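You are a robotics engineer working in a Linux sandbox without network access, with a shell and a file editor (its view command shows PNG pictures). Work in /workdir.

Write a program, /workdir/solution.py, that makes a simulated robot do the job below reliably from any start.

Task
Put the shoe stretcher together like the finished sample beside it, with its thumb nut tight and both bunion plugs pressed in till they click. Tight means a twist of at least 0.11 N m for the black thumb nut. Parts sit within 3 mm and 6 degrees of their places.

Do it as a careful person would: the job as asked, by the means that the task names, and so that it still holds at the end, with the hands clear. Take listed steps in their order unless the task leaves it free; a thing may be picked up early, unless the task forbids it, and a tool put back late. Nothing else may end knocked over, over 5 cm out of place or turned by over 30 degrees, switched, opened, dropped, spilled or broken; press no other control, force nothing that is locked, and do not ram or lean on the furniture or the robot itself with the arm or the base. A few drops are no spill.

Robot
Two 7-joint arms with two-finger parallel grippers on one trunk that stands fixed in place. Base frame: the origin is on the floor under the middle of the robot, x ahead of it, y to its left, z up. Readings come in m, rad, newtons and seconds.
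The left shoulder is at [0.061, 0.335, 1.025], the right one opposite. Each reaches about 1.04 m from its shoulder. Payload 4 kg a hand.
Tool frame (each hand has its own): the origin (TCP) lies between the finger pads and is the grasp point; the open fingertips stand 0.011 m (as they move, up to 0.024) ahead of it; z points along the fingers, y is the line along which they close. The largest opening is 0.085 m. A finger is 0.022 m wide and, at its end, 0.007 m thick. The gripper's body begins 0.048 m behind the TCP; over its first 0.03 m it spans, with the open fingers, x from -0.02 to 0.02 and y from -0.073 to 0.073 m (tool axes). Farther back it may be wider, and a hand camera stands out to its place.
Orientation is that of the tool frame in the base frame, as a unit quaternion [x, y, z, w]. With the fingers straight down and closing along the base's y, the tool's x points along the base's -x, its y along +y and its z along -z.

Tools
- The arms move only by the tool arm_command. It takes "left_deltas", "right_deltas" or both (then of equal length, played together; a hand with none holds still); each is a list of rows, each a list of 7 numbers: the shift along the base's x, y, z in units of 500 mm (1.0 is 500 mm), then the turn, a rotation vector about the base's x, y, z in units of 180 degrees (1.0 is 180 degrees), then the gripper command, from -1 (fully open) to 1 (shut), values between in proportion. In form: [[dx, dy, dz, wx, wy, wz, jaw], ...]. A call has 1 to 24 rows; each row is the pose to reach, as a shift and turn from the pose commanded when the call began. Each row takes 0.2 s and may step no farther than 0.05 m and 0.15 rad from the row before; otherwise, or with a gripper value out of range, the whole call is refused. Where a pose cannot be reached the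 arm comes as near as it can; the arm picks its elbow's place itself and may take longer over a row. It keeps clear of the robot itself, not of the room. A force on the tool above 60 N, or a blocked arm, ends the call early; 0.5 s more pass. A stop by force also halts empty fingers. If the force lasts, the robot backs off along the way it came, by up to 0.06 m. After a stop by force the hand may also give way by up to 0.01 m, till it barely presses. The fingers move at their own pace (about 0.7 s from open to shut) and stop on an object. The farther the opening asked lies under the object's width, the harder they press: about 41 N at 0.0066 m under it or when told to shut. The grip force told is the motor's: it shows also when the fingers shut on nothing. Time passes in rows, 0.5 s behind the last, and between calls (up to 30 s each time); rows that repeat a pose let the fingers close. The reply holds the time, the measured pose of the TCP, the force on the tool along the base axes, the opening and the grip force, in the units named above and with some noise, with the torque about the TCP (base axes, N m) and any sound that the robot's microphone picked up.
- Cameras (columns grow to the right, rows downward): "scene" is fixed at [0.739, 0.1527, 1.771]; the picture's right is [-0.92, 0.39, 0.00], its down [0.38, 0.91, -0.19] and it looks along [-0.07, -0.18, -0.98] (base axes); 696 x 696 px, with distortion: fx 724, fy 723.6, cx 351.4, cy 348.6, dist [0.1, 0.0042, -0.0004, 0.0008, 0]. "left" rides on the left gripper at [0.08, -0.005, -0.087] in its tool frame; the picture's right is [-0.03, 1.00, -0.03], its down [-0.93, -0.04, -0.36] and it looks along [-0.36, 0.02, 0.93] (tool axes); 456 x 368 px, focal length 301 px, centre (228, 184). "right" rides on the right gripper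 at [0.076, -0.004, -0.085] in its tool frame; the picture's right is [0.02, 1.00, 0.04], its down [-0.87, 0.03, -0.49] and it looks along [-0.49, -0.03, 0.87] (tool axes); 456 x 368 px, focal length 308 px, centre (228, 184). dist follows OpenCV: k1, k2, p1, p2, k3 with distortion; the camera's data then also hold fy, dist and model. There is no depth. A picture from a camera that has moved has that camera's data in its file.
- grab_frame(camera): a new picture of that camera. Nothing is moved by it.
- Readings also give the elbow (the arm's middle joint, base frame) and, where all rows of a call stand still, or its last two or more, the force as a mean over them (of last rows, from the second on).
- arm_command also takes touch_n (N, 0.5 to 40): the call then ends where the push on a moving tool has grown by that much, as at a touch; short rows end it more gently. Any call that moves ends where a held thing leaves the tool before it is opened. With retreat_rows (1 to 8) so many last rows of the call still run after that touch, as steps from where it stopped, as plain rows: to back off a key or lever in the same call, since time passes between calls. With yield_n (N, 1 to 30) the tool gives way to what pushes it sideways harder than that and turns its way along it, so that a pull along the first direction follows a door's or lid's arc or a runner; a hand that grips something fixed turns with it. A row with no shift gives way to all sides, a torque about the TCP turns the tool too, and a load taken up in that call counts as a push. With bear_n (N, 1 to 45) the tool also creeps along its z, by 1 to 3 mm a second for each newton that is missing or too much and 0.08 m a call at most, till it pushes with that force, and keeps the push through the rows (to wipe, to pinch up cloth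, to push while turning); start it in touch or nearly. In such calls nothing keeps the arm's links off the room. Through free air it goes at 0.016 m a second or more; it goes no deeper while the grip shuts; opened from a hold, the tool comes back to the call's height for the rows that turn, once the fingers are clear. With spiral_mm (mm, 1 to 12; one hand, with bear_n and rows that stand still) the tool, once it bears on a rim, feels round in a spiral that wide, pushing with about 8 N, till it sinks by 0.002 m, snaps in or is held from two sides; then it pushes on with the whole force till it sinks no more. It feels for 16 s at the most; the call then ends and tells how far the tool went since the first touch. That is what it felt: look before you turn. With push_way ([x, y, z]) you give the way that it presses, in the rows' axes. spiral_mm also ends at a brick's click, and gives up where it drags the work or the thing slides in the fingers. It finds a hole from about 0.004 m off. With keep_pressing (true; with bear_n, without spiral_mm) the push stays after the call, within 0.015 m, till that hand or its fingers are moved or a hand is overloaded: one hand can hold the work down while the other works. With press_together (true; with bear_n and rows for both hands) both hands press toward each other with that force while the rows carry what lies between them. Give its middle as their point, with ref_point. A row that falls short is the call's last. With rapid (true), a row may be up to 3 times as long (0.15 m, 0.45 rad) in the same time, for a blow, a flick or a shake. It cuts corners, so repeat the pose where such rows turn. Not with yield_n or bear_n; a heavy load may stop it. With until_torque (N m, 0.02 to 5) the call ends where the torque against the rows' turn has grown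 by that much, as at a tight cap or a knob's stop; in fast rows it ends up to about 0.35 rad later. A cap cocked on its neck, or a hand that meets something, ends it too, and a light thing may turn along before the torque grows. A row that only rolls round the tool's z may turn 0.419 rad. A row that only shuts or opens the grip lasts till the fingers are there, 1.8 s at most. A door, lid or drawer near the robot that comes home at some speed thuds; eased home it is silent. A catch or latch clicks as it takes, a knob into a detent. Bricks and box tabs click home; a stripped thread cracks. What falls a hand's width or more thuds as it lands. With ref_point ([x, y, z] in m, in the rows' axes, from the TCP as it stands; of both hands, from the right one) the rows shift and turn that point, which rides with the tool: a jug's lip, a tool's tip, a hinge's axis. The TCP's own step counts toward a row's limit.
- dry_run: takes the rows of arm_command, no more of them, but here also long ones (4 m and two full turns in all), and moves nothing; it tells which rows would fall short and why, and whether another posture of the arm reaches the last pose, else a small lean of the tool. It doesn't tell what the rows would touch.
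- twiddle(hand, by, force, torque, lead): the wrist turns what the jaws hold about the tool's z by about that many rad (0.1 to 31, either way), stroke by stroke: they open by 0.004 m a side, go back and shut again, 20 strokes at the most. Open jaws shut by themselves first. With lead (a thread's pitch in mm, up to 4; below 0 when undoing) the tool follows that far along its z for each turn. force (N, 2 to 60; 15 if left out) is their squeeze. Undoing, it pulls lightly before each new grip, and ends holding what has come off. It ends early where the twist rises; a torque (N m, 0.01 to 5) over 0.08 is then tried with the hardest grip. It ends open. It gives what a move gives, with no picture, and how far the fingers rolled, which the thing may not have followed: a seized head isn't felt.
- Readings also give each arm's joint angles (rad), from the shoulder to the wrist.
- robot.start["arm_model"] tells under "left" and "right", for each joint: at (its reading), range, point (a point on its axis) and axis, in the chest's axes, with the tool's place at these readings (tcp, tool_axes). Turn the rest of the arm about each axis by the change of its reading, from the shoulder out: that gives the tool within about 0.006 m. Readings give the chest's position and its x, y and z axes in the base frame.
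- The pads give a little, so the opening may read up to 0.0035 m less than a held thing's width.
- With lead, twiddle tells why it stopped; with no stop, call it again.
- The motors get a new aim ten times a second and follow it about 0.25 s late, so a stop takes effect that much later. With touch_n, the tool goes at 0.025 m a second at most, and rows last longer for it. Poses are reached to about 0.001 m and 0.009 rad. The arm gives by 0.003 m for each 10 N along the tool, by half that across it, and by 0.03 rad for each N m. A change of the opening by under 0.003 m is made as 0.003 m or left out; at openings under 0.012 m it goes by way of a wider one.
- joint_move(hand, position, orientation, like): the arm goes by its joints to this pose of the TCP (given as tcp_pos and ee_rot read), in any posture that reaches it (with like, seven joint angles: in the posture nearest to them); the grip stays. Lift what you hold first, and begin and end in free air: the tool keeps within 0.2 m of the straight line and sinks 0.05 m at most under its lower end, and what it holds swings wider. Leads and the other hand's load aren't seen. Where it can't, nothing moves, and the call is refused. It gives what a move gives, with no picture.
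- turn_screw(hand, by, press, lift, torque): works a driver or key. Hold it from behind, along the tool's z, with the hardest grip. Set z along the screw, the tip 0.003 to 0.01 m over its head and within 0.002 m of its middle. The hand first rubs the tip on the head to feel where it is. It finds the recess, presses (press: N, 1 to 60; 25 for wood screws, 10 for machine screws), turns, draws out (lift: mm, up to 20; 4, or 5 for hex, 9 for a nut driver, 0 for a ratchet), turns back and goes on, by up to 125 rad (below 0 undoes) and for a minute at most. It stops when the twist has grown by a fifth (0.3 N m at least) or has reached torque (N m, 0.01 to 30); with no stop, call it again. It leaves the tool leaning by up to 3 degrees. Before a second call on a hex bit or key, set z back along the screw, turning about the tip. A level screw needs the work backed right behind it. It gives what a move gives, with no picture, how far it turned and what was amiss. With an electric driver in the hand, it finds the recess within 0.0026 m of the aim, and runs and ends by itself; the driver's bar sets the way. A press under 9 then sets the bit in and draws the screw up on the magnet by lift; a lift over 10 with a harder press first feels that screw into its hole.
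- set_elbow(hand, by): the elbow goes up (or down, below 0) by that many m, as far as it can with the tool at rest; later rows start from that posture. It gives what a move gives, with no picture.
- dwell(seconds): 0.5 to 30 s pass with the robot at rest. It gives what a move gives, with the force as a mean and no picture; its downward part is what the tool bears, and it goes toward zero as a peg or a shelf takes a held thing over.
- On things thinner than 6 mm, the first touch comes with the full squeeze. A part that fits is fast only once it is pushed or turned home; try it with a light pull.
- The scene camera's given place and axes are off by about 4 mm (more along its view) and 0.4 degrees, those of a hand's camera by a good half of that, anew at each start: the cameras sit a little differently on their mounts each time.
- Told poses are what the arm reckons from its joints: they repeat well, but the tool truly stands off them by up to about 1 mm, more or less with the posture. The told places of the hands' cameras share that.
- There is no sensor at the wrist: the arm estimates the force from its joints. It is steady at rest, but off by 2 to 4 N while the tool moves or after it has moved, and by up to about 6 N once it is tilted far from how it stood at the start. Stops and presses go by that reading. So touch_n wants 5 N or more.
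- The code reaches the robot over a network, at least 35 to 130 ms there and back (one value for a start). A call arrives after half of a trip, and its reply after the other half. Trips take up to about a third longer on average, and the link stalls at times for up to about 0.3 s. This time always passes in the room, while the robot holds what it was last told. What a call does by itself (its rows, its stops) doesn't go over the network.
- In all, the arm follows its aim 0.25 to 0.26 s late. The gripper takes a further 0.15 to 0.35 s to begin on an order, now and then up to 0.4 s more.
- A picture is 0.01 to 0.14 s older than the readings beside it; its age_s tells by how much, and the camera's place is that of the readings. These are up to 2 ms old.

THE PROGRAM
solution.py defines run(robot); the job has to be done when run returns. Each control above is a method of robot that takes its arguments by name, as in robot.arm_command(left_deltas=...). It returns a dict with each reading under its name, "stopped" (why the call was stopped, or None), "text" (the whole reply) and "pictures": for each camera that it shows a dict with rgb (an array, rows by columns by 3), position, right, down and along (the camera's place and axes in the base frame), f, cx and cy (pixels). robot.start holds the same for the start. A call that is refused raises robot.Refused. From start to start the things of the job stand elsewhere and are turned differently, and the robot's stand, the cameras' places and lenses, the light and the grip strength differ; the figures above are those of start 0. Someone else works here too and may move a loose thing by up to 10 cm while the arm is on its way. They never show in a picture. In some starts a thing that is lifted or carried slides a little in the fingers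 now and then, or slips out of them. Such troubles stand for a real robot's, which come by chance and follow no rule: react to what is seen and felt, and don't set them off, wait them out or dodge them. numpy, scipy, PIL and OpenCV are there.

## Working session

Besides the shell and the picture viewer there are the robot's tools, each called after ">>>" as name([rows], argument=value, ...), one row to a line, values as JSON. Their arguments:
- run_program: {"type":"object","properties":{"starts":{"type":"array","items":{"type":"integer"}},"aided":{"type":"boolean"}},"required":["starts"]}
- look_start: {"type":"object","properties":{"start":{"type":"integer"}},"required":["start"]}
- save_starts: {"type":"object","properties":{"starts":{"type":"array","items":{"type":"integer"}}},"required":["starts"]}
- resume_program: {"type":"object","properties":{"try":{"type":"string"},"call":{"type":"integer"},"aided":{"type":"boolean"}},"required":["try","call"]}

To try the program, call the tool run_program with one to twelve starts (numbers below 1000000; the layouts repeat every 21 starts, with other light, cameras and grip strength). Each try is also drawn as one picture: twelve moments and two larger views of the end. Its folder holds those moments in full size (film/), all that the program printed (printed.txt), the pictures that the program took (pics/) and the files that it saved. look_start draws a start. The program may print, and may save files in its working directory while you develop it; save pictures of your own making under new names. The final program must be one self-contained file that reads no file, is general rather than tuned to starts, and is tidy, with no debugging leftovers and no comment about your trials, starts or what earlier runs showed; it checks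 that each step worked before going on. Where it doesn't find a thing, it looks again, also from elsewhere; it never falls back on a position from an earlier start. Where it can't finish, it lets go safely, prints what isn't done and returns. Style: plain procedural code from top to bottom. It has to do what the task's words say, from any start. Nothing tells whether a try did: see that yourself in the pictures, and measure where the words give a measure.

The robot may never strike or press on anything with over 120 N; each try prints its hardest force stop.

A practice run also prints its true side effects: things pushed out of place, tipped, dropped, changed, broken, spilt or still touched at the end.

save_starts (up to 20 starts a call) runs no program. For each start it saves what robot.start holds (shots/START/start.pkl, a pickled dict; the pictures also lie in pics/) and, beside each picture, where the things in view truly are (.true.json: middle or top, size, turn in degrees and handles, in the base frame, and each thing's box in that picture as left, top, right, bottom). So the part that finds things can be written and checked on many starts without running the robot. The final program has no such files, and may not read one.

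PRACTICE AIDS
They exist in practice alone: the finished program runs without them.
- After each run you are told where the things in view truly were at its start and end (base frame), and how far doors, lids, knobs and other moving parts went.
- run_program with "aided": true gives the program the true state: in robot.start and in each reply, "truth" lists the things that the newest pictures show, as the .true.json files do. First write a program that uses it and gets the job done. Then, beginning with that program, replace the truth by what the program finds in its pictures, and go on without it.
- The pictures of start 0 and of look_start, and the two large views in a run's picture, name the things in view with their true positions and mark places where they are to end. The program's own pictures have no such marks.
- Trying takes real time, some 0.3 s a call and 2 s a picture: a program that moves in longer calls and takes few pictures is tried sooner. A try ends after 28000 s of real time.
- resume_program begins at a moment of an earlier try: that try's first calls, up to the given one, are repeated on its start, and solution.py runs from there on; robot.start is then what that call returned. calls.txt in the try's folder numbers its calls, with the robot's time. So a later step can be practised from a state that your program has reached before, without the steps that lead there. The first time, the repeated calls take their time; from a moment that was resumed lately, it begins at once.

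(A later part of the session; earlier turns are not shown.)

```bash
cd /workdir && cat src/20_shapes.py src/30_fit.py
```

```text
# ---------------------------------------------------------------- shapes (drawn in mm)
# A part stands on z = 0 and its x points toward the stretcher's toe.
# A plug's origin lies under its head, and its z runs from the stem to the dome.

TOE_STATIONS = np.array([0, .12, .25, .36, .5, .62, .74, .84, .91, .96, .985, 1])
TOE_WIDTHS = [28.6, 32.3, 35.1, 36.5, 37.3, 36.9, 34.4, 29.8, 23.9, 16.9, 10.7, 6.1]
TOES = {'long toe block': (1, 139.2), 'short toe block': (-1, 129.8)}   # side of the spindle, length
PLUGS = ('first plug', 'second plug')
SPINDLE, HEEL, BRIDGE, NUT = 'spindle', 'heel block', 'bridge plate', 'thumb nut'
BLOCKS = (*TOES, HEEL)
BOARD, HOLDER, SAMPLE, LABEL = 'board', 'holder', 'sample', 'label'
SEAT = {'long toe block': (55.6, 14.4, 2.8), 'short toe block': (55.6, -14.4, 2.8),
        HEEL: (-123.7, 0, 0), BRIDGE: (0, 0, 42.8), NUT: (0, 0, 51.3),
        PLUGS[0]: (57.5, 22.05, 30.2), PLUGS[1]: (57.5, -22.05, 30.2)}     # from the foot of the stud
KNOB = (-205.5, 0, 19.5)
# How high over its seat a part meets its pins, stud or hole, under what height it is on them, and where it is let go.
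MEETS = {**dict.fromkeys(TOES, 18.5), HEEL: 30, BRIDGE: 21, NUT: 12.5, **dict.fromkeys(PLUGS, 8)}
ENGAGED = {**dict.fromkeys(TOES, 15.5), HEEL: 5, BRIDGE: 5, NUT: 9, **dict.fromkeys(PLUGS, 9.5)}
LET_GO = {**dict.fromkeys(TOES, 14.5), HEEL: 3, BRIDGE: 3, NUT: 8, **dict.fromkeys(PLUGS, 6)}


def solid(rings, size):
    """A convex piece, lofted over rings of points; each edge knows the planes of its two faces."""
    g = np.asarray(rings, float) * size * MM
    count, n = g.shape[:2]
    v, ahead = g.reshape(-1, 3), np.roll(g, -1, 1)
    caps = np.cross(g, ahead).sum(1)
    faces = np.concatenate([np.tile(-caps[0], (1, n, 1)), np.cross(ahead[1:] - g[:-1], g[1:] - ahead[:-1]),
                            np.tile(caps[-1], (1, n, 1))])
    faces *= np.sign(caps[-1] @ (g[-1] - g[0]).mean(0)) / (norm(faces, axis=2, keepdims=True) + 1e-18)
    index = np.arange(count * n).reshape(count, n)
    a = np.r_[index.ravel(), index[:-1].ravel()]
    b = np.r_[np.roll(index, -1, 1).ravel(), index[1:].ravel()]
    normals = np.stack([np.concatenate([faces[:-1], faces[1:-1]]),
                        np.concatenate([faces[1:], np.roll(faces[1:-1], 1, 1)])]).reshape(2, -1, 3)
    return dict(v=v, a=v[a], b=v[b], normals=normals, sharp=np.sum(normals[0] * normals[1], 1) < 0.5,
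                planes=np.unique(ConvexHull(v).equations.round(6), axis=0))


def circle(radius, n):
    angle = np.arange(n) * 2 * PI / n
    return radius * np.c_[np.cos(angle), np.sin(angle)]


def rim(points, size):
    """The edge of a hole, counter-clockwise as seen from outside."""
    v = np.asarray(points, float) * size * MM
    return dict(v=v, a=v, b=np.roll(v, -1, 0), facing=unit(np.cross(v, np.roll(v, -1, 0)).sum(0)))


def hole(x, y, z, radius, slope=0.0):
    c = circle(radius, 16)
    return np.c_[c + [x, y], z + slope * c[:, 0]]


def prism(outline, low, high):
    return np.array([[(x, y, z) for x, y in outline] for z in (low, high)])


def lathe(profile, n=24):
    return np.array([np.c_[circle(radius, n), np.full(n, z)] for radius, z in profile])


def rounded(half_x, half_y, radius):
    corners = [(1, 1), (-1, 1), (-1, -1), (1, -1)]
    return [(sx * (half_x - radius) + radius * np.cos(a), sy * (half_y - radius) + radius * np.sin(a))
            for k, (sx, sy) in enumerate(corners) for a in (k + np.linspace(0, 1, 5)) * PI / 2]


def moved(shape, T):
    """The same shape, given in another frame."""
    pieces = []
    for piece in shape:
        piece = dict(piece, **{key: put(T, piece[key]) for key in 'vab'})
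        if 'planes' in piece:
            piece.update(normals=piece['normals'] @ T[:3, :3].T, planes=piece['planes'] @ inv(T))
        else:
            piece.update(facing=T[:3, :3] @ piece['facing'])
        pieces.append(piece)
    return pieces


def corners(name):
    return np.vstack([piece['v'] for piece in SHAPE[name]])


def middle(name, T):
    return put(T, (corners(name).min(0) + corners(name).max(0)) / 2)


def shapes_of(names):
    """The shapes of those things where they lie."""
    return [piece for name in names for piece in moved(SHAPE[name], PLACE[name])]


def toe_top(x):
    return min(40.0, 40.0 - 0.311 * (x + 39.8))


def toe_shape(side, length, size):
    """A toe block; its origin lies midway between its two pin holes."""
    stations = -74.4 + TOE_STATIONS * length
    stations[2] = -39.8
    xs = np.sort(np.r_[stations, (stations[1:] + stations[:-1]) / 2])
    arc = np.linspace(0, PI / 2, 9)
    rings = []
    for x, width in zip(xs, PchipInterpolator(stations, TOE_WIDTHS)(xs)):
        across = np.r_[0, 0.88, 0.965, np.abs(np.cos(arc)) ** 0.455]
        up = np.r_[0, 0, 0.048, 0.12 + 0.88 * np.sin(arc) ** 0.455]
        rings.append(np.c_[np.full(12, x), side * (width * across - 8.63), toe_top(x) * up])
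    holes = [hole(x, 0, toe_top(x), 3.07, -0.311) for x in (-28.6, 28.6)] + [hole(1.9, side * 7.65, 27.35, 2.45)]
    return [solid(rings, size)] + [rim(points, size) for points in holes]


def spindle_shape(size):
    """The spindle; its origin lies under the stud."""
    edge = [(-21, 25.5), (28.9, 33.25), (68.8, 31.3), (95.4, 18.9)]
    pieces = [prism(edge + [(x, -y) for x, y in edge[::-1]], 0, 2.7),
              prism([(-21, 4.65), (21.1, 4.65), (21.1, -4.65), (-21, -4.65)], 2.7, 31.3),
              lathe([(2.9, 31.3), (2.9, 62.5), (1.9, 63.5)], 12)]
    pieces += [lathe([(2.5, 2.7), (2.5, 18), (1.3, 21)], 12) + [x, y, 0] for x in (27, 84.2) for y in (14.4, -14.4)]
    turned = [[(3.7, -189.2), (3.7, -21)], [(10.2, -98.8), (10.2, -94.2)], [(10.2, -153.2), (10.2, -148.6)],
              [(7.3, -221.8), (17.6, -215.3), (19.1, -205.5), (17.6, -195.7), (9.6, -189.2)]]
    pieces += [lathe(profile)[..., [2, 0, 1]] + [0, 0, 19.5] for profile in turned]
    return [solid(rings, size) for rings in pieces]


def seat(name):
    """The place of a part on the spindle."""
    return shift(*np.multiply(SEAT[name], STATE['size'] * MM))


def over_seat(name):
    return (name in SEAT and {name, SPINDLE} <= set(PLACE)
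            and norm((PLACE[name] - PLACE[SPINDLE] @ seat(name))[:2, 3]) < 6 * MM)


def make_shapes(size):
    STATE['size'] = size
    for name, (side, length) in TOES.items():
        SHAPE[name] = toe_shape(side, length, size)
    SHAPE[SPINDLE] = spindle_shape(size)
    back = [(3 - 26.8 * np.cos(a), 25.75 * np.sin(a)) for a in np.linspace(-PI / 2, PI / 2, 21)]
    slot = prism([(23.8, 5.2), (23.8, -5.2), (-23.3, -5.2), (-23.3, 5.2)], 0, 23.9).reshape(-1, 3)
    SHAPE[HEEL] = [solid(prism([(23.8, -24.8)] + back + [(23.8, 24.8)], 0, 49.6), size)]
    SHAPE[HEEL] += [rim(slot[face], size) for face in ([0, 4, 5, 1], [2, 6, 7, 3], [0, 1, 2, 3])]
    for name, rings in ((BRIDGE, prism(rounded(12.2, 22, 5.9), 0, 8.4)), (NUT, lathe([(12, 0), (12, 13)]))):
        SHAPE[name] = [solid(rings, size), rim(hole(0, 0, rings[1, 0, 2], 3.3), size), rim(hole(0, 0, 0, 3.3)[::-1], size)]
    for name in PLUGS:
        SHAPE[name] = [solid(lathe([(7.75, 0), (7.75, 8.45), (6.5, 11.1), (3.9, 12.9), (0.8, 13.7)]), size),
                       solid(lathe([(1.4, -7.7), (2.45, -6.5), (2.45, 0)], 12), size)]
    SHAPE[BOARD] = [solid(prism(rounded(371.5, 167, 8), -11.5, 0), size)]
    SHAPE[HOLDER] = [solid(prism(rounded(39, 12.5, 2), 0, 10), size)] + [rim(hole(x, 0, 10, 2.7), size) for x in (-26, 26)]
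    SHAPE[LABEL] = [solid(prism(rounded(62.5, 16.5, 0.5), 0, 0.6), size)]
    SHAPE[SAMPLE] = SHAPE[SPINDLE] + [piece for name in SEAT for piece in moved(SHAPE[name], seat(name))]


def set_built(names):
    """From here on these parts count as pieces of the spindle."""
    STATE['built'] = names
    SHAPE[SPINDLE] = spindle_shape(STATE['size']) + [piece for name in names for piece in moved(SHAPE[name], seat(name))]
    for name in names:
        PLACE.pop(name, None)


def tip_lead(width):
    """How far the fingertips stand ahead of the TCP at that opening."""
    return (np.sqrt(57.15 ** 2 - (width / MM / 2 - 5.2) ** 2) - 32.55) * MM


def finger_shape(width):
    """The pads and the plates behind them, in the tool frame."""
    tip, half = tip_lead(width) / MM, width / MM / 2
    outline = [(x, z + tip - 10) for x, z in rounded(10.89, 10, 4.87)[:10]] + [(-10.89, tip - 37.2), (10.89, tip - 37.2)]
    return [solid(prism(outline, side * (half + near), side * (half + far))[..., [0, 2, 1]], 1)
            for side in (1, -1) for near, far in ((-0.08, 1.36), (1.36, 6.53))]


def knuckle_shape(width):
    """Roughly the rest of the fingers, in the tool frame."""
    tip, half = tip_lead(width) / MM, width / MM / 2
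    support = [(half + 6, tip - 6), (half + 13.5, tip - 6), (half + 13.5, tip - 37), (half + 6, tip - 37)]
    links = [(half, tip - 37), (half + 14, tip - 37), (half + 31, tip - 44), (half / 3 + 61, -72), (half / 3 + 55, -90), (5, -90)]
    return [solid(prism(np.multiply(outline, [side, 1]), -thick, thick)[..., [2, 0, 1]], 1)
            for side in (1, -1) for outline, thick in ((support, 7.5), (links, 17))]


# ---------------------------------------------------------------- fitting shapes to pictures

COLOUR_AXES = np.array([[1 / 3, 1 / 3, 1 / 3], [1.6, -1.6, 0], [0.5, 0.5, -1]], np.float32).T


def told_camera(picture):
    T = shift(*picture['position'])
    T[:3, :3] = Rotation.from_matrix(np.array([picture['right'], picture['down'], picture['along']]).T).as_matrix()
    return T


def make_view(picture, T):
    """A picture with its camera's pose and the shapes that are known to be in the way.

    light is linear; tint is logarithmic: red less green, blue less green, and brightness.
    """
    rgb = picture['rgb'].astype(np.float32)
    red, green, blue = cv2.split(np.log(cv2.GaussianBlur(rgb, (0, 0), 0.9) + 8))
    return dict(picture, T=T, light=cv2.GaussianBlur((rgb / 255) ** 2.2, (0, 0), 0.6), cover=[],
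                tint=np.dstack([red - green, blue - green, (red + green + blue) / 3]))


def project(view, points):
    c = (np.asarray(points) - view['T'][:3, 3]) @ view['T'][:3, :3]
    depth = np.maximum(c[..., 2], 1e-3)
    x, y = c[..., 0] / depth, c[..., 1] / depth
    if view.get('dist') is not None:
        k1, k2, p1, p2, k3 = view['dist']
        r = np.minimum(x * x + y * y, 1.0)
        gain = 1 + r * (k1 + r * (k2 + r * k3))
        x, y = x * gain + 2 * p1 * x * y + p2 * (r + 2 * x * x), y * gain + p1 * (r + 2 * y * y) + 2 * p2 * x * y
    return np.stack([view['f'] * x + view['cx'] - 0.5, view.get('fy', view['f']) * y + view['cy'] - 0.5], -1)


def in_picture(view, pixels, border=3):
    rows, columns = view['rgb'].shape[:2]
    return np.all((pixels > border) & (pixels < np.array([columns, rows]) - 1 - border), -1)


def read_pixels(image, pixels):
    pixels = pixels.astype(np.float32)
    return cv2.remap(image, pixels[..., 0], pixels[..., 1], cv2.INTER_LINEAR, borderMode=cv2.BORDER_REPLICATE)


def hidden(points, eye, shape, margin):
    """Which points the shape, grown by the margin, hides from the eye."""
    result = np.zeros(len(points), bool)
    rays = (points - eye) / norm(points - eye, axis=1, keepdims=True)
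    for piece in shape:
        middle = piece['v'].mean(0)
        radius = norm(piece['v'] - middle, axis=1).max() + abs(margin)
        near = np.sum((middle - eye) ** 2) - (rays @ (middle - eye)) ** 2 < radius ** 2
        if 'planes' in piece and near.any():
            planes = piece['planes']
            a = points[near] @ planes[:, :3].T + planes[:, 3] - margin
            b = planes[:, :3] @ eye + planes[:, 3] - margin
            t = a / (a - b + 1e-15)
            enters = np.where(a > 0, np.where(b > 0, 2, t), 0).max(1)
            result[near] |= enters < np.where((a <= 0) & (b > 0), t, 1).min(1)
    return result


def outline_points(shape, eye, gap):
    """Points along the edges of a shape that the eye sees, and the edges' directions."""
    points, ways = [np.zeros((0, 3))], [np.zeros((0, 3))]
    for piece in shape:
        sight = unit(eye - piece['v'].mean(0))
        if 'planes' in piece:
            front = np.sum(piece['normals'] * (eye - piece['a']), 2) > 0
            shown = (front[0] != front[1]) | (front[0] & piece['sharp'])
        else:
            shown = np.full(len(piece['a']), sight @ piece['facing'] > 0.35)
        if shown.any():
            start, way = piece['a'][shown], (piece['b'] - piece['a'])[shown]
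            length = norm(np.cross(way, sight), axis=1) + 1e-9
            end = np.cumsum(length)
            along = np.arange(gap / 2, end[-1], gap)
            k = np.searchsorted(end, along)
            found = start[k] + way[k] * (1 - (end[k] - along) / length[k])[:, None]
            others = [other for other in shape if other is not piece]
            seen = ~hidden(found, eye, others, -0.15 * MM if 'planes' in piece else -1.5 * MM)
            points.append(found[seen])
            ways.append(way[k][seen])
    return np.vstack(points), np.vstack(ways)


def nearest_edges(view, pixels, normals, reach):
    """How far along each normal the picture has an edge, and how clear that edge is (0 to 1)."""
    steps = np.arange(-2 * reach - 1, 2 * reach + 1.01, 0.5)
    lines = pixels[:, None] + normals[:, None] * steps[:, None]
    across = (normals[:, ::-1] * [-1, 1])[:, None]
    light = sum(read_pixels(view['light'], lines + k * across) for k in (-1.2, 0, 1.2)) / 3
    slope = norm((light[:, 2:] - light[:, :-2]) @ COLOUR_AXES, axis=2)
    steps, inner = steps[2:-2], slope[:, 1:-1]
    contrast = (inner / (light[:, 2:-2].mean(2) + 0.02)) ** 2 * (inner >= slope[:, :-2]) * (inner > slope[:, 2:])
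    k = np.argmax(contrast / (contrast + 0.04) * np.exp(-0.5 * (steps / reach) ** 2), 1)
    row = np.arange(len(k))
    before, peak, after = slope[row, k], slope[row, k + 1], slope[row, k + 2]
    offset = steps[k] + 0.25 * np.clip((before - after) / (before - 2 * peak + after - 1e-9), -1, 1)
    return offset, contrast[row, k] / (contrast[row, k] + 0.01)


def match_edges(view, shape, T, reach):
    """The shape's visible edge points, their normals in the picture, and the edges found near them."""
    eye = view['T'][:3, 3]
    points, ways = outline_points(shape, put(inv(T), eye), min(2.5 * apart(T, view['T']) / view['f'], 2 * MM))
    points = put(T, points)
    pixels = project(view, points)
    seen = in_picture(view, pixels) & ~hidden(points, eye, view['cover'], MM)
    if seen.sum() < 8:
        return None
    points, pixels = points[seen], pixels[seen]
    along = project(view, points + 1e-3 * ways[seen] @ T[:3, :3].T) - pixels
    normals = along[:, ::-1] * [1, -1] / (norm(along, axis=1, keepdims=True) + 1e-15)
    return (points, normals) + nearest_edges(view, pixels, normals, reach)


def fit(views, shape, start, leeway, reaches=(6, 4, 3, 2, 1.5, 1), frame=None, growth=1e-6):
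    """Moves a shape from its start till its edges lie on those in the views.

    leeway: how far it is likely to be off along and about the axes of the frame (the base's axes at the
    shape's origin, if none is given); growth: how far its size is.
    Gives the pose, the share of its edges that the views bear out, the factor on its size, and how much speaks for it all.
    """
    frame = shift(*start[:3, 3]) if frame is None else frame
    stiffness = 1 / (np.r_[leeway, growth] + 1e-7) ** 2
    x, share = np.zeros(7), 0.0
    for reach in reaches:
        change = pose_change(frame, x)
        nudges = [pose_change(frame, x + 1e-6 * axis) @ inv(change) for axis in np.eye(7)]
        rows = []
        for view in views:
            match = match_edges(view, shape, change @ start, reach)
            if match:
                points, normals, offset, clarity = match
                drift = project(view, np.array([put(nudge, points) for nudge in nudges])) - project(view, points)
                rows.append(np.c_[np.sum(drift * normals, 2).T / 1e-6, -offset, clarity])
        if not rows:
            return start, 0.0, 1.0, 0.0
        rows = np.vstack(rows)
        slopes, miss, clarity = rows[:, :7], rows[:, 7], rows[:, 8]
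        for _ in range(3):
            weight = clarity / (1 + (miss / (0.4 * reach)) ** 2) / 4
            step = -np.linalg.solve(slopes.T @ (slopes * weight[:, None]) + np.diag(stiffness),
                                    slopes.T @ (weight * miss) + stiffness * x)
            x, miss = x + step, miss + slopes @ step
        share = np.mean(clarity * (np.abs(miss) < 1))
    return pose_change(frame, np.r_[x[:6], 0]) @ start, share, 1 + x[6], share ** 2 * len(rows)


def edge_maps(view, border):
    """For each of eight directions, how clear an edge runs that way near each pixel (0 to 1), with an empty border round it."""
    right, down = (cv2.Sobel(view['light'], -1, *order) @ COLOUR_AXES / 8 for order in ((1, 0), (0, 1)))
    maps = []
    for cos, sin in circle(1, 16)[:8]:
        slope = np.maximum(norm(down * cos - right * sin, axis=2) - 2 * norm(right * cos + down * sin, axis=2), 0)
        contrast = (slope / (view['light'].mean(2) + 0.02)) ** 2
        maps.append(np.pad(cv2.GaussianBlur(cv2.dilate(contrast / (contrast + 0.02), np.ones((5, 5))), (0, 0), 2), border))
    return np.array(maps, np.float32)


def slide_onto_edges(view, shape, poses, reach):
    """The poses, each shifted across the view by up to that many pixels to where its outline suits best; the best first."""
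    maps, eye, found = edge_maps(view, reach), view['T'][:3, 3], []
    windows = np.lib.stride_tricks.sliding_window_view(maps, (2 * reach + 1,) * 2, (1, 2))[..., ::3, ::3]
    for T in poses:
        pixel_size = (T[:3, 3] - eye) @ view['T'][:3, 2] / view['f']
        points, ways = outline_points(shape, put(inv(T), eye), max(5 * pixel_size, MM))
        pixels = project(view, put(T, points))
        along, seen = project(view, put(T, points + 1e-3 * ways)) - pixels, in_picture(view, pixels)
        directions = np.round(np.arctan2(along[:, 1], along[:, 0]) * 8 / PI).astype(int) % 8
        columns, rows = pixels.round().astype(int).T
        scores = windows[directions[seen], rows[seen], columns[seen]].sum(0)
        down, right = pixel_size * (3 * np.array(np.unravel_index(scores.argmax(), scores.shape)) - reach)
        found.append((scores.max() ** 2 / (len(points) + 1), shift(*view['T'][:3, :2] @ [right, down]) @ T))
    return [T for _, T in sorted(found, key=lambda result: -result[0])]


def best_fit(views, shape, starts, *arguments, **options):
    return max((fit(views, shape, start, *arguments, **options) for start in starts), key=lambda found: found[3])[:3]


def pose_change(frame, x):
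    return frame @ shift(*x[:3]) @ turn(*x[3:6]) @ np.diag([1 + x[6]] * 3 + [1]) @ inv(frame)
```

```bash
cd /workdir && cat src/35_find.py
```

```text
# ---------------------------------------------------------------- finding things in pictures

# The ranges of a material's tint, less the tint of the board.
WOOD = (0.30, -0.60, -0.35), (0.80, -0.02, 1.30)
GLARING_WOOD = (0.10, -0.50, 0.50), (0.40, 0.00, 1.50)          # a camera pales wood that is too bright for it
BRASS = (0.28, -2.00, -0.60), (0.80, -0.45, 0.90)
MIRRORING_BRASS = (0.08, -2.00, -1.40), (0.45, -0.70, 0.00)     # upright brass shows the green of the board
BLACK = (0.10, 0.02, -1.60), (0.32, 0.30, 0.10)
STEEL = (0.12, 0.00, -1.60), (0.31, 0.24, 0.70)
WHITE = (0.10, -0.05, 0.35), (0.34, 0.22, 2.00)
MATERIALS = {SAMPLE: [WOOD, GLARING_WOOD, BRASS, STEEL], LABEL: [WHITE, STEEL], SPINDLE: [STEEL],
             **dict.fromkeys(BLOCKS + (HOLDER,), [WOOD, GLARING_WOOD]), BRIDGE: [BRASS, MIRRORING_BRASS], NUT: [BLACK],
             **dict.fromkeys(PLUGS, [WHITE])}


def grid(half_x, half_y, cell):
    x, y = np.meshgrid(np.arange(-half_x, half_x, cell), np.arange(-half_y, half_y, cell))
    return np.dstack([x, y, 0 * x])


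def on_level(eye, points, z):
    """Where the lines of sight through the points meet that height."""
    return eye + (points - eye) * (z - eye[2]) / (points - eye)[..., 2:]


def paint(image, pixels):
    hull = cv2.convexHull(np.clip(pixels * 16, -1e6, 1e6).round().astype(np.int32))
    cv2.fillConvexPoly(image, hull, 1.0, shift=4)


def like_colour(tint, colour):
    off = tint - colour
    return (norm(off[..., :2], axis=-1) < 0.08) & (np.abs(off[..., 2]) < 0.5)


def plain_patches(tint, seen):
    """The largest patch of each of the commonest colours."""
    rest = seen.copy()
    for _ in range(6):
        if rest.sum() < 2000:
            return
        some = tint[rest][::rest.sum() // 500]
        patch = rest & like_colour(tint, some[like_colour(some, some[:, None]).sum(1).argmax()])
        rest &= ~patch
        for _ in range(2):
            patch = seen & like_colour(tint, np.median(tint[patch], 0)) if patch.any() else patch
            patch = cv2.morphologyEx(patch.astype(np.uint8), cv2.MORPH_OPEN, np.ones((3, 3)))
            labels = cv2.connectedComponents(cv2.morphologyEx(patch, cv2.MORPH_CLOSE, np.ones((7, 7))))[1]
            patch = labels == 1 + np.argmax(np.bincount(labels.ravel(), minlength=2)[1:])
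        if patch.sum() > 2000:
            yield patch


def colour_ends(view, T):
    """How much more of the board's colour lies just inside its edges than just outside, with the board at that pose."""
    points = grid(0.41, 0.2, 3 * MM)
    depth, pixels = (corners(BOARD).max(0) - np.abs(points))[..., :2].min(2), project(view, put(T, points))
    tint, seen = read_pixels(view['tint'], pixels), in_picture(view, pixels)
    alike = like_colour(tint, np.median(tint[seen & (depth > 0)], 0))
    return np.sign(depth)[alike & seen & (np.abs(depth) < 0.018)].sum()


def find_board(view, height):
    """The pose of the work board, taken to lie at that height."""
    points, starts = grid(0.4, 0.8, 4 * MM) + [0.75, 0, height], []
    pixels = project(view, points)
    for patch in plain_patches(cv2.blur(read_pixels(view['tint'], pixels), (3, 3)), in_picture(view, pixels)):
        box = cv2.boxPoints(cv2.minAreaRect(points[patch][:, :2].astype(np.float32)))
        along = max(box[1] - box[0], box[2] - box[1], key=norm)
        rough = shift(*box.mean(0), height) @ turn(z=np.arctan2(along[1], along[0]) % PI - PI)
        unseen = corners(BOARD)[:, 0].max() - norm(along) / 2
        starts += [rough @ shift(x) for x in np.linspace(-1, 1, 15) * (abs(unseen) + 0.012)]
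    fits = [fit([view], SHAPE[BOARD], start, [0.02, 0.02, 0, 0, 0, 0.05], growth=0.02) for start in starts]
    found = [(merit * colour_ends(view, T), T) for T, share, _, merit in fits if share > 0.4]
    if not found:
        raise Trouble('the board is not to be seen')
    return max(found, key=lambda sighting: sighting[0])[1]


def ground(point):
    """The height of the board or, beside it, of the table."""
    beside = np.any(np.abs(put(inv(PLACE[BOARD]), point)[:2]) > corners(BOARD).max(0)[:2])
    return PLACE[BOARD][2, 3] + beside * corners(BOARD)[:, 2].min()


def resting(name, T):
    """The thing, turned as in T, with its middle over the origin and its lowest point on z = 0."""
    T = at(T, np.zeros(3))
    v = put(T, corners(name))
    return shift(*-(v.min(0) + v.max(0))[:2] / 2, -v[:, 2].min()) @ T


def may_have_rolled(name):
    return name in STATE['tumbled'] and name in PLUGS + (NUT,)


def ways_to_lie(name):
    """Turns of a thing that its bare outline does not tell apart."""
    if name in PLUGS:
        return [turn(), turn(y=PI)] + [turn(z=a) @ turn(y=PI / 2) for a in np.arange(8) * PI / 4]
    standing = [turn(z=a) @ turn(y=PI / 2) for a in np.arange(6) * PI / 6 if name in STATE['tumbled']]
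    if name == NUT:
        return [turn()] + [turn(z=a) @ turn(y=0.7) for a in np.arange(6) * PI / 3] + standing
    if name == BRIDGE:
        return [turn()] + standing + [T @ turn(z=PI / 2) for T in standing]
    count = 8 if name == HEEL else 2 if name in TOES else 1
    return [turn(z=a) for a in np.arange(count) * 2 * PI / count]


def ways_to_tumble(name):
    """Turns that come near any way in which a fallen thing may lie."""
    steps, few = np.arange(-4, 12) * PI / 8, np.arange(-2, 3)
    headings, pitches, rolls = ((np.r_[0.12 * few, PI + 0.12 * few], 0.14 * few, steps) if name in TOES else
                                (steps, steps[:9], steps) if name == HEEL else
                                (steps[:8], steps[:9], 0.3 * few) if name == BRIDGE else
                                (steps, steps[4:9] if name == NUT else steps[4:13], [0]))
    return [turn(z=a) @ turn(y=b) @ turn(x=c) for a, b, c in itertools.product(headings, pitches, rolls)]


def likeness(view, name, others):
    """How much each pixel looks like the thing's material (0 to 1); what is known to be something else does not."""
    board = project(view, put(PLACE[BOARD], grid(0.35, 0.15, 0.01)))
    taken = np.zeros(view['rgb'].shape[:2], np.float32)
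    for piece in others + view['cover']:
        paint(taken, project(view, piece['v']))
    taken = cv2.dilate(taken, np.ones((3, 3)))
    bare = in_picture(view, board) & (read_pixels(taken, board) == 0)
    if bare.sum() < 20:
        return 0 * taken
    tint = view['tint'] - np.median(read_pixels(view['tint'], board)[bare], 0)
    materials = {material for part in [name] + STATE['built'] * (name == SPINDLE) for material in MATERIALS[part]}
    inside = [np.minimum(tint - low, high - tint) / [0.08, 0.1, 0.3] + 0.5 for low, high in materials]
    like = np.clip(inside, 0, 1).prod(3).max(0)
    if name in PLUGS:
        distance = (view['T'][2, 3] - PLACE[BOARD][2, 3]) / max(-view['T'][2, 2], 0.5)
        disc = cv2.getStructuringElement(cv2.MORPH_ELLIPSE, (int(0.021 * view['f'] / distance) | 1,) * 2)
        cream = tint[..., 2] - 2 * tint[..., 1] + 2 * np.minimum(tint[..., 0], 0.26)
        like *= np.clip(cv2.morphologyEx((cream * like).astype(np.float32), cv2.MORPH_TOPHAT, disc) / 0.2 - 0.4, 0, 1)
    return (like * (1 - taken)).astype(np.float32)


def template(shape, sight, half, cell):
    """Weights that ask for the shape's silhouette to be filled and for a band round it to be empty."""
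    inside = np.zeros((2 * half + 1,) * 2, np.float32)
    for piece in shape:
        paint(inside, (piece['v'][:, :2] - piece['v'][:, 2:] * sight[:2] / sight[2]) / cell + half)
    band = cv2.dilate(inside, np.ones((3, 3)), iterations=3) - inside
    return inside / inside.sum() - 0.7 * band / band.sum()


def candidates(view, name, others, count):
    """The places on the board and beside it whose colour and outline suit the thing best: (score, point, heading)."""
    shape = moved(SHAPE[name], resting(name, ways_to_lie(name)[0]))
    v = np.vstack([piece['v'] for piece in shape])
    radius, waist = norm(v[:, :2], axis=1).max(), min(v[:, 2].max() / 2, 0.02)
    cell = max(1.5 * MM, radius / 40)
    level = PLACE[BOARD] @ shift(z=waist)
    points = put(level, grid(0.63, 0.28, cell) if may_have_rolled(name) else grid(0.45, 0.24, cell))
    pixels, steep = project(view, points), unit(view['T'][:3, 3] - points)[..., 2] > 0.5 * may_have_rolled(name)
    field = read_pixels(likeness(view, name, others), pixels) * in_picture(view, pixels, 0) * steep
    headings = np.linspace(0, 2 * PI, int(radius / 1.5 / MM) if radius > 0.02 else 1, endpoint=False)
    sight = level[:3, :3].T @ view['T'][:3, 2]
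    scores = np.array([cv2.filter2D(field, -1, template(moved(shape, turn(z=a) @ shift(z=-waist)), sight,
                                                        int((radius + waist) / cell) + 4, cell)) for a in headings])
    inner, found = np.all(np.abs(put(inv(level), points)[..., :2]) < corners(BOARD).max(0)[:2], 2), []
    for best in (scores.max(0) * inner, scores.max(0) * ~inner):
        for _ in range(count):
            row, column = np.unravel_index(best.argmax(), best.shape)
            found.append((best[row, column], points[row, column], heading(level) + headings[scores[:, row, column].argmax()]))
            best[norm(points - points[row, column], axis=2) < min(1.2 * radius, 0.04)] = 0
    return [place for place in found if place[0] > (0.15 if name in STATE['tumbled'] else 0.25)]


def search(view, name, others):
    """Where the thing may lie in the view: (merit, pose), the likeliest first."""
    found, offsets = [], MM * np.array([(0, 0)] + [(5, 0), (-5, 0), (0, 5), (0, -5)] * (name in BLOCKS))
    for score, point, angle in candidates(view, name, others, 10 if name in PLUGS else 3):
        foot = on_level(view['T'][:3, 3], point, point[2] + ground(point) - PLACE[BOARD][2, 3])
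        starts = [shift(*(foot[:2] + offset), ground(point)) @ turn(z=angle) @ resting(name, way)
                  for offset in offsets for way in ways_to_lie(name)]
        T, share, _ = best_fit([view], SHAPE[name], starts, [4 * MM, 4 * MM, 0, 0, 0, 0.3], (4, 3, 2, 1.5, 1, 1),
                               growth=STATE['size doubt'])
        found.append((share * np.sqrt(score), T))
    return sorted(found, key=lambda result: -result[0])
```

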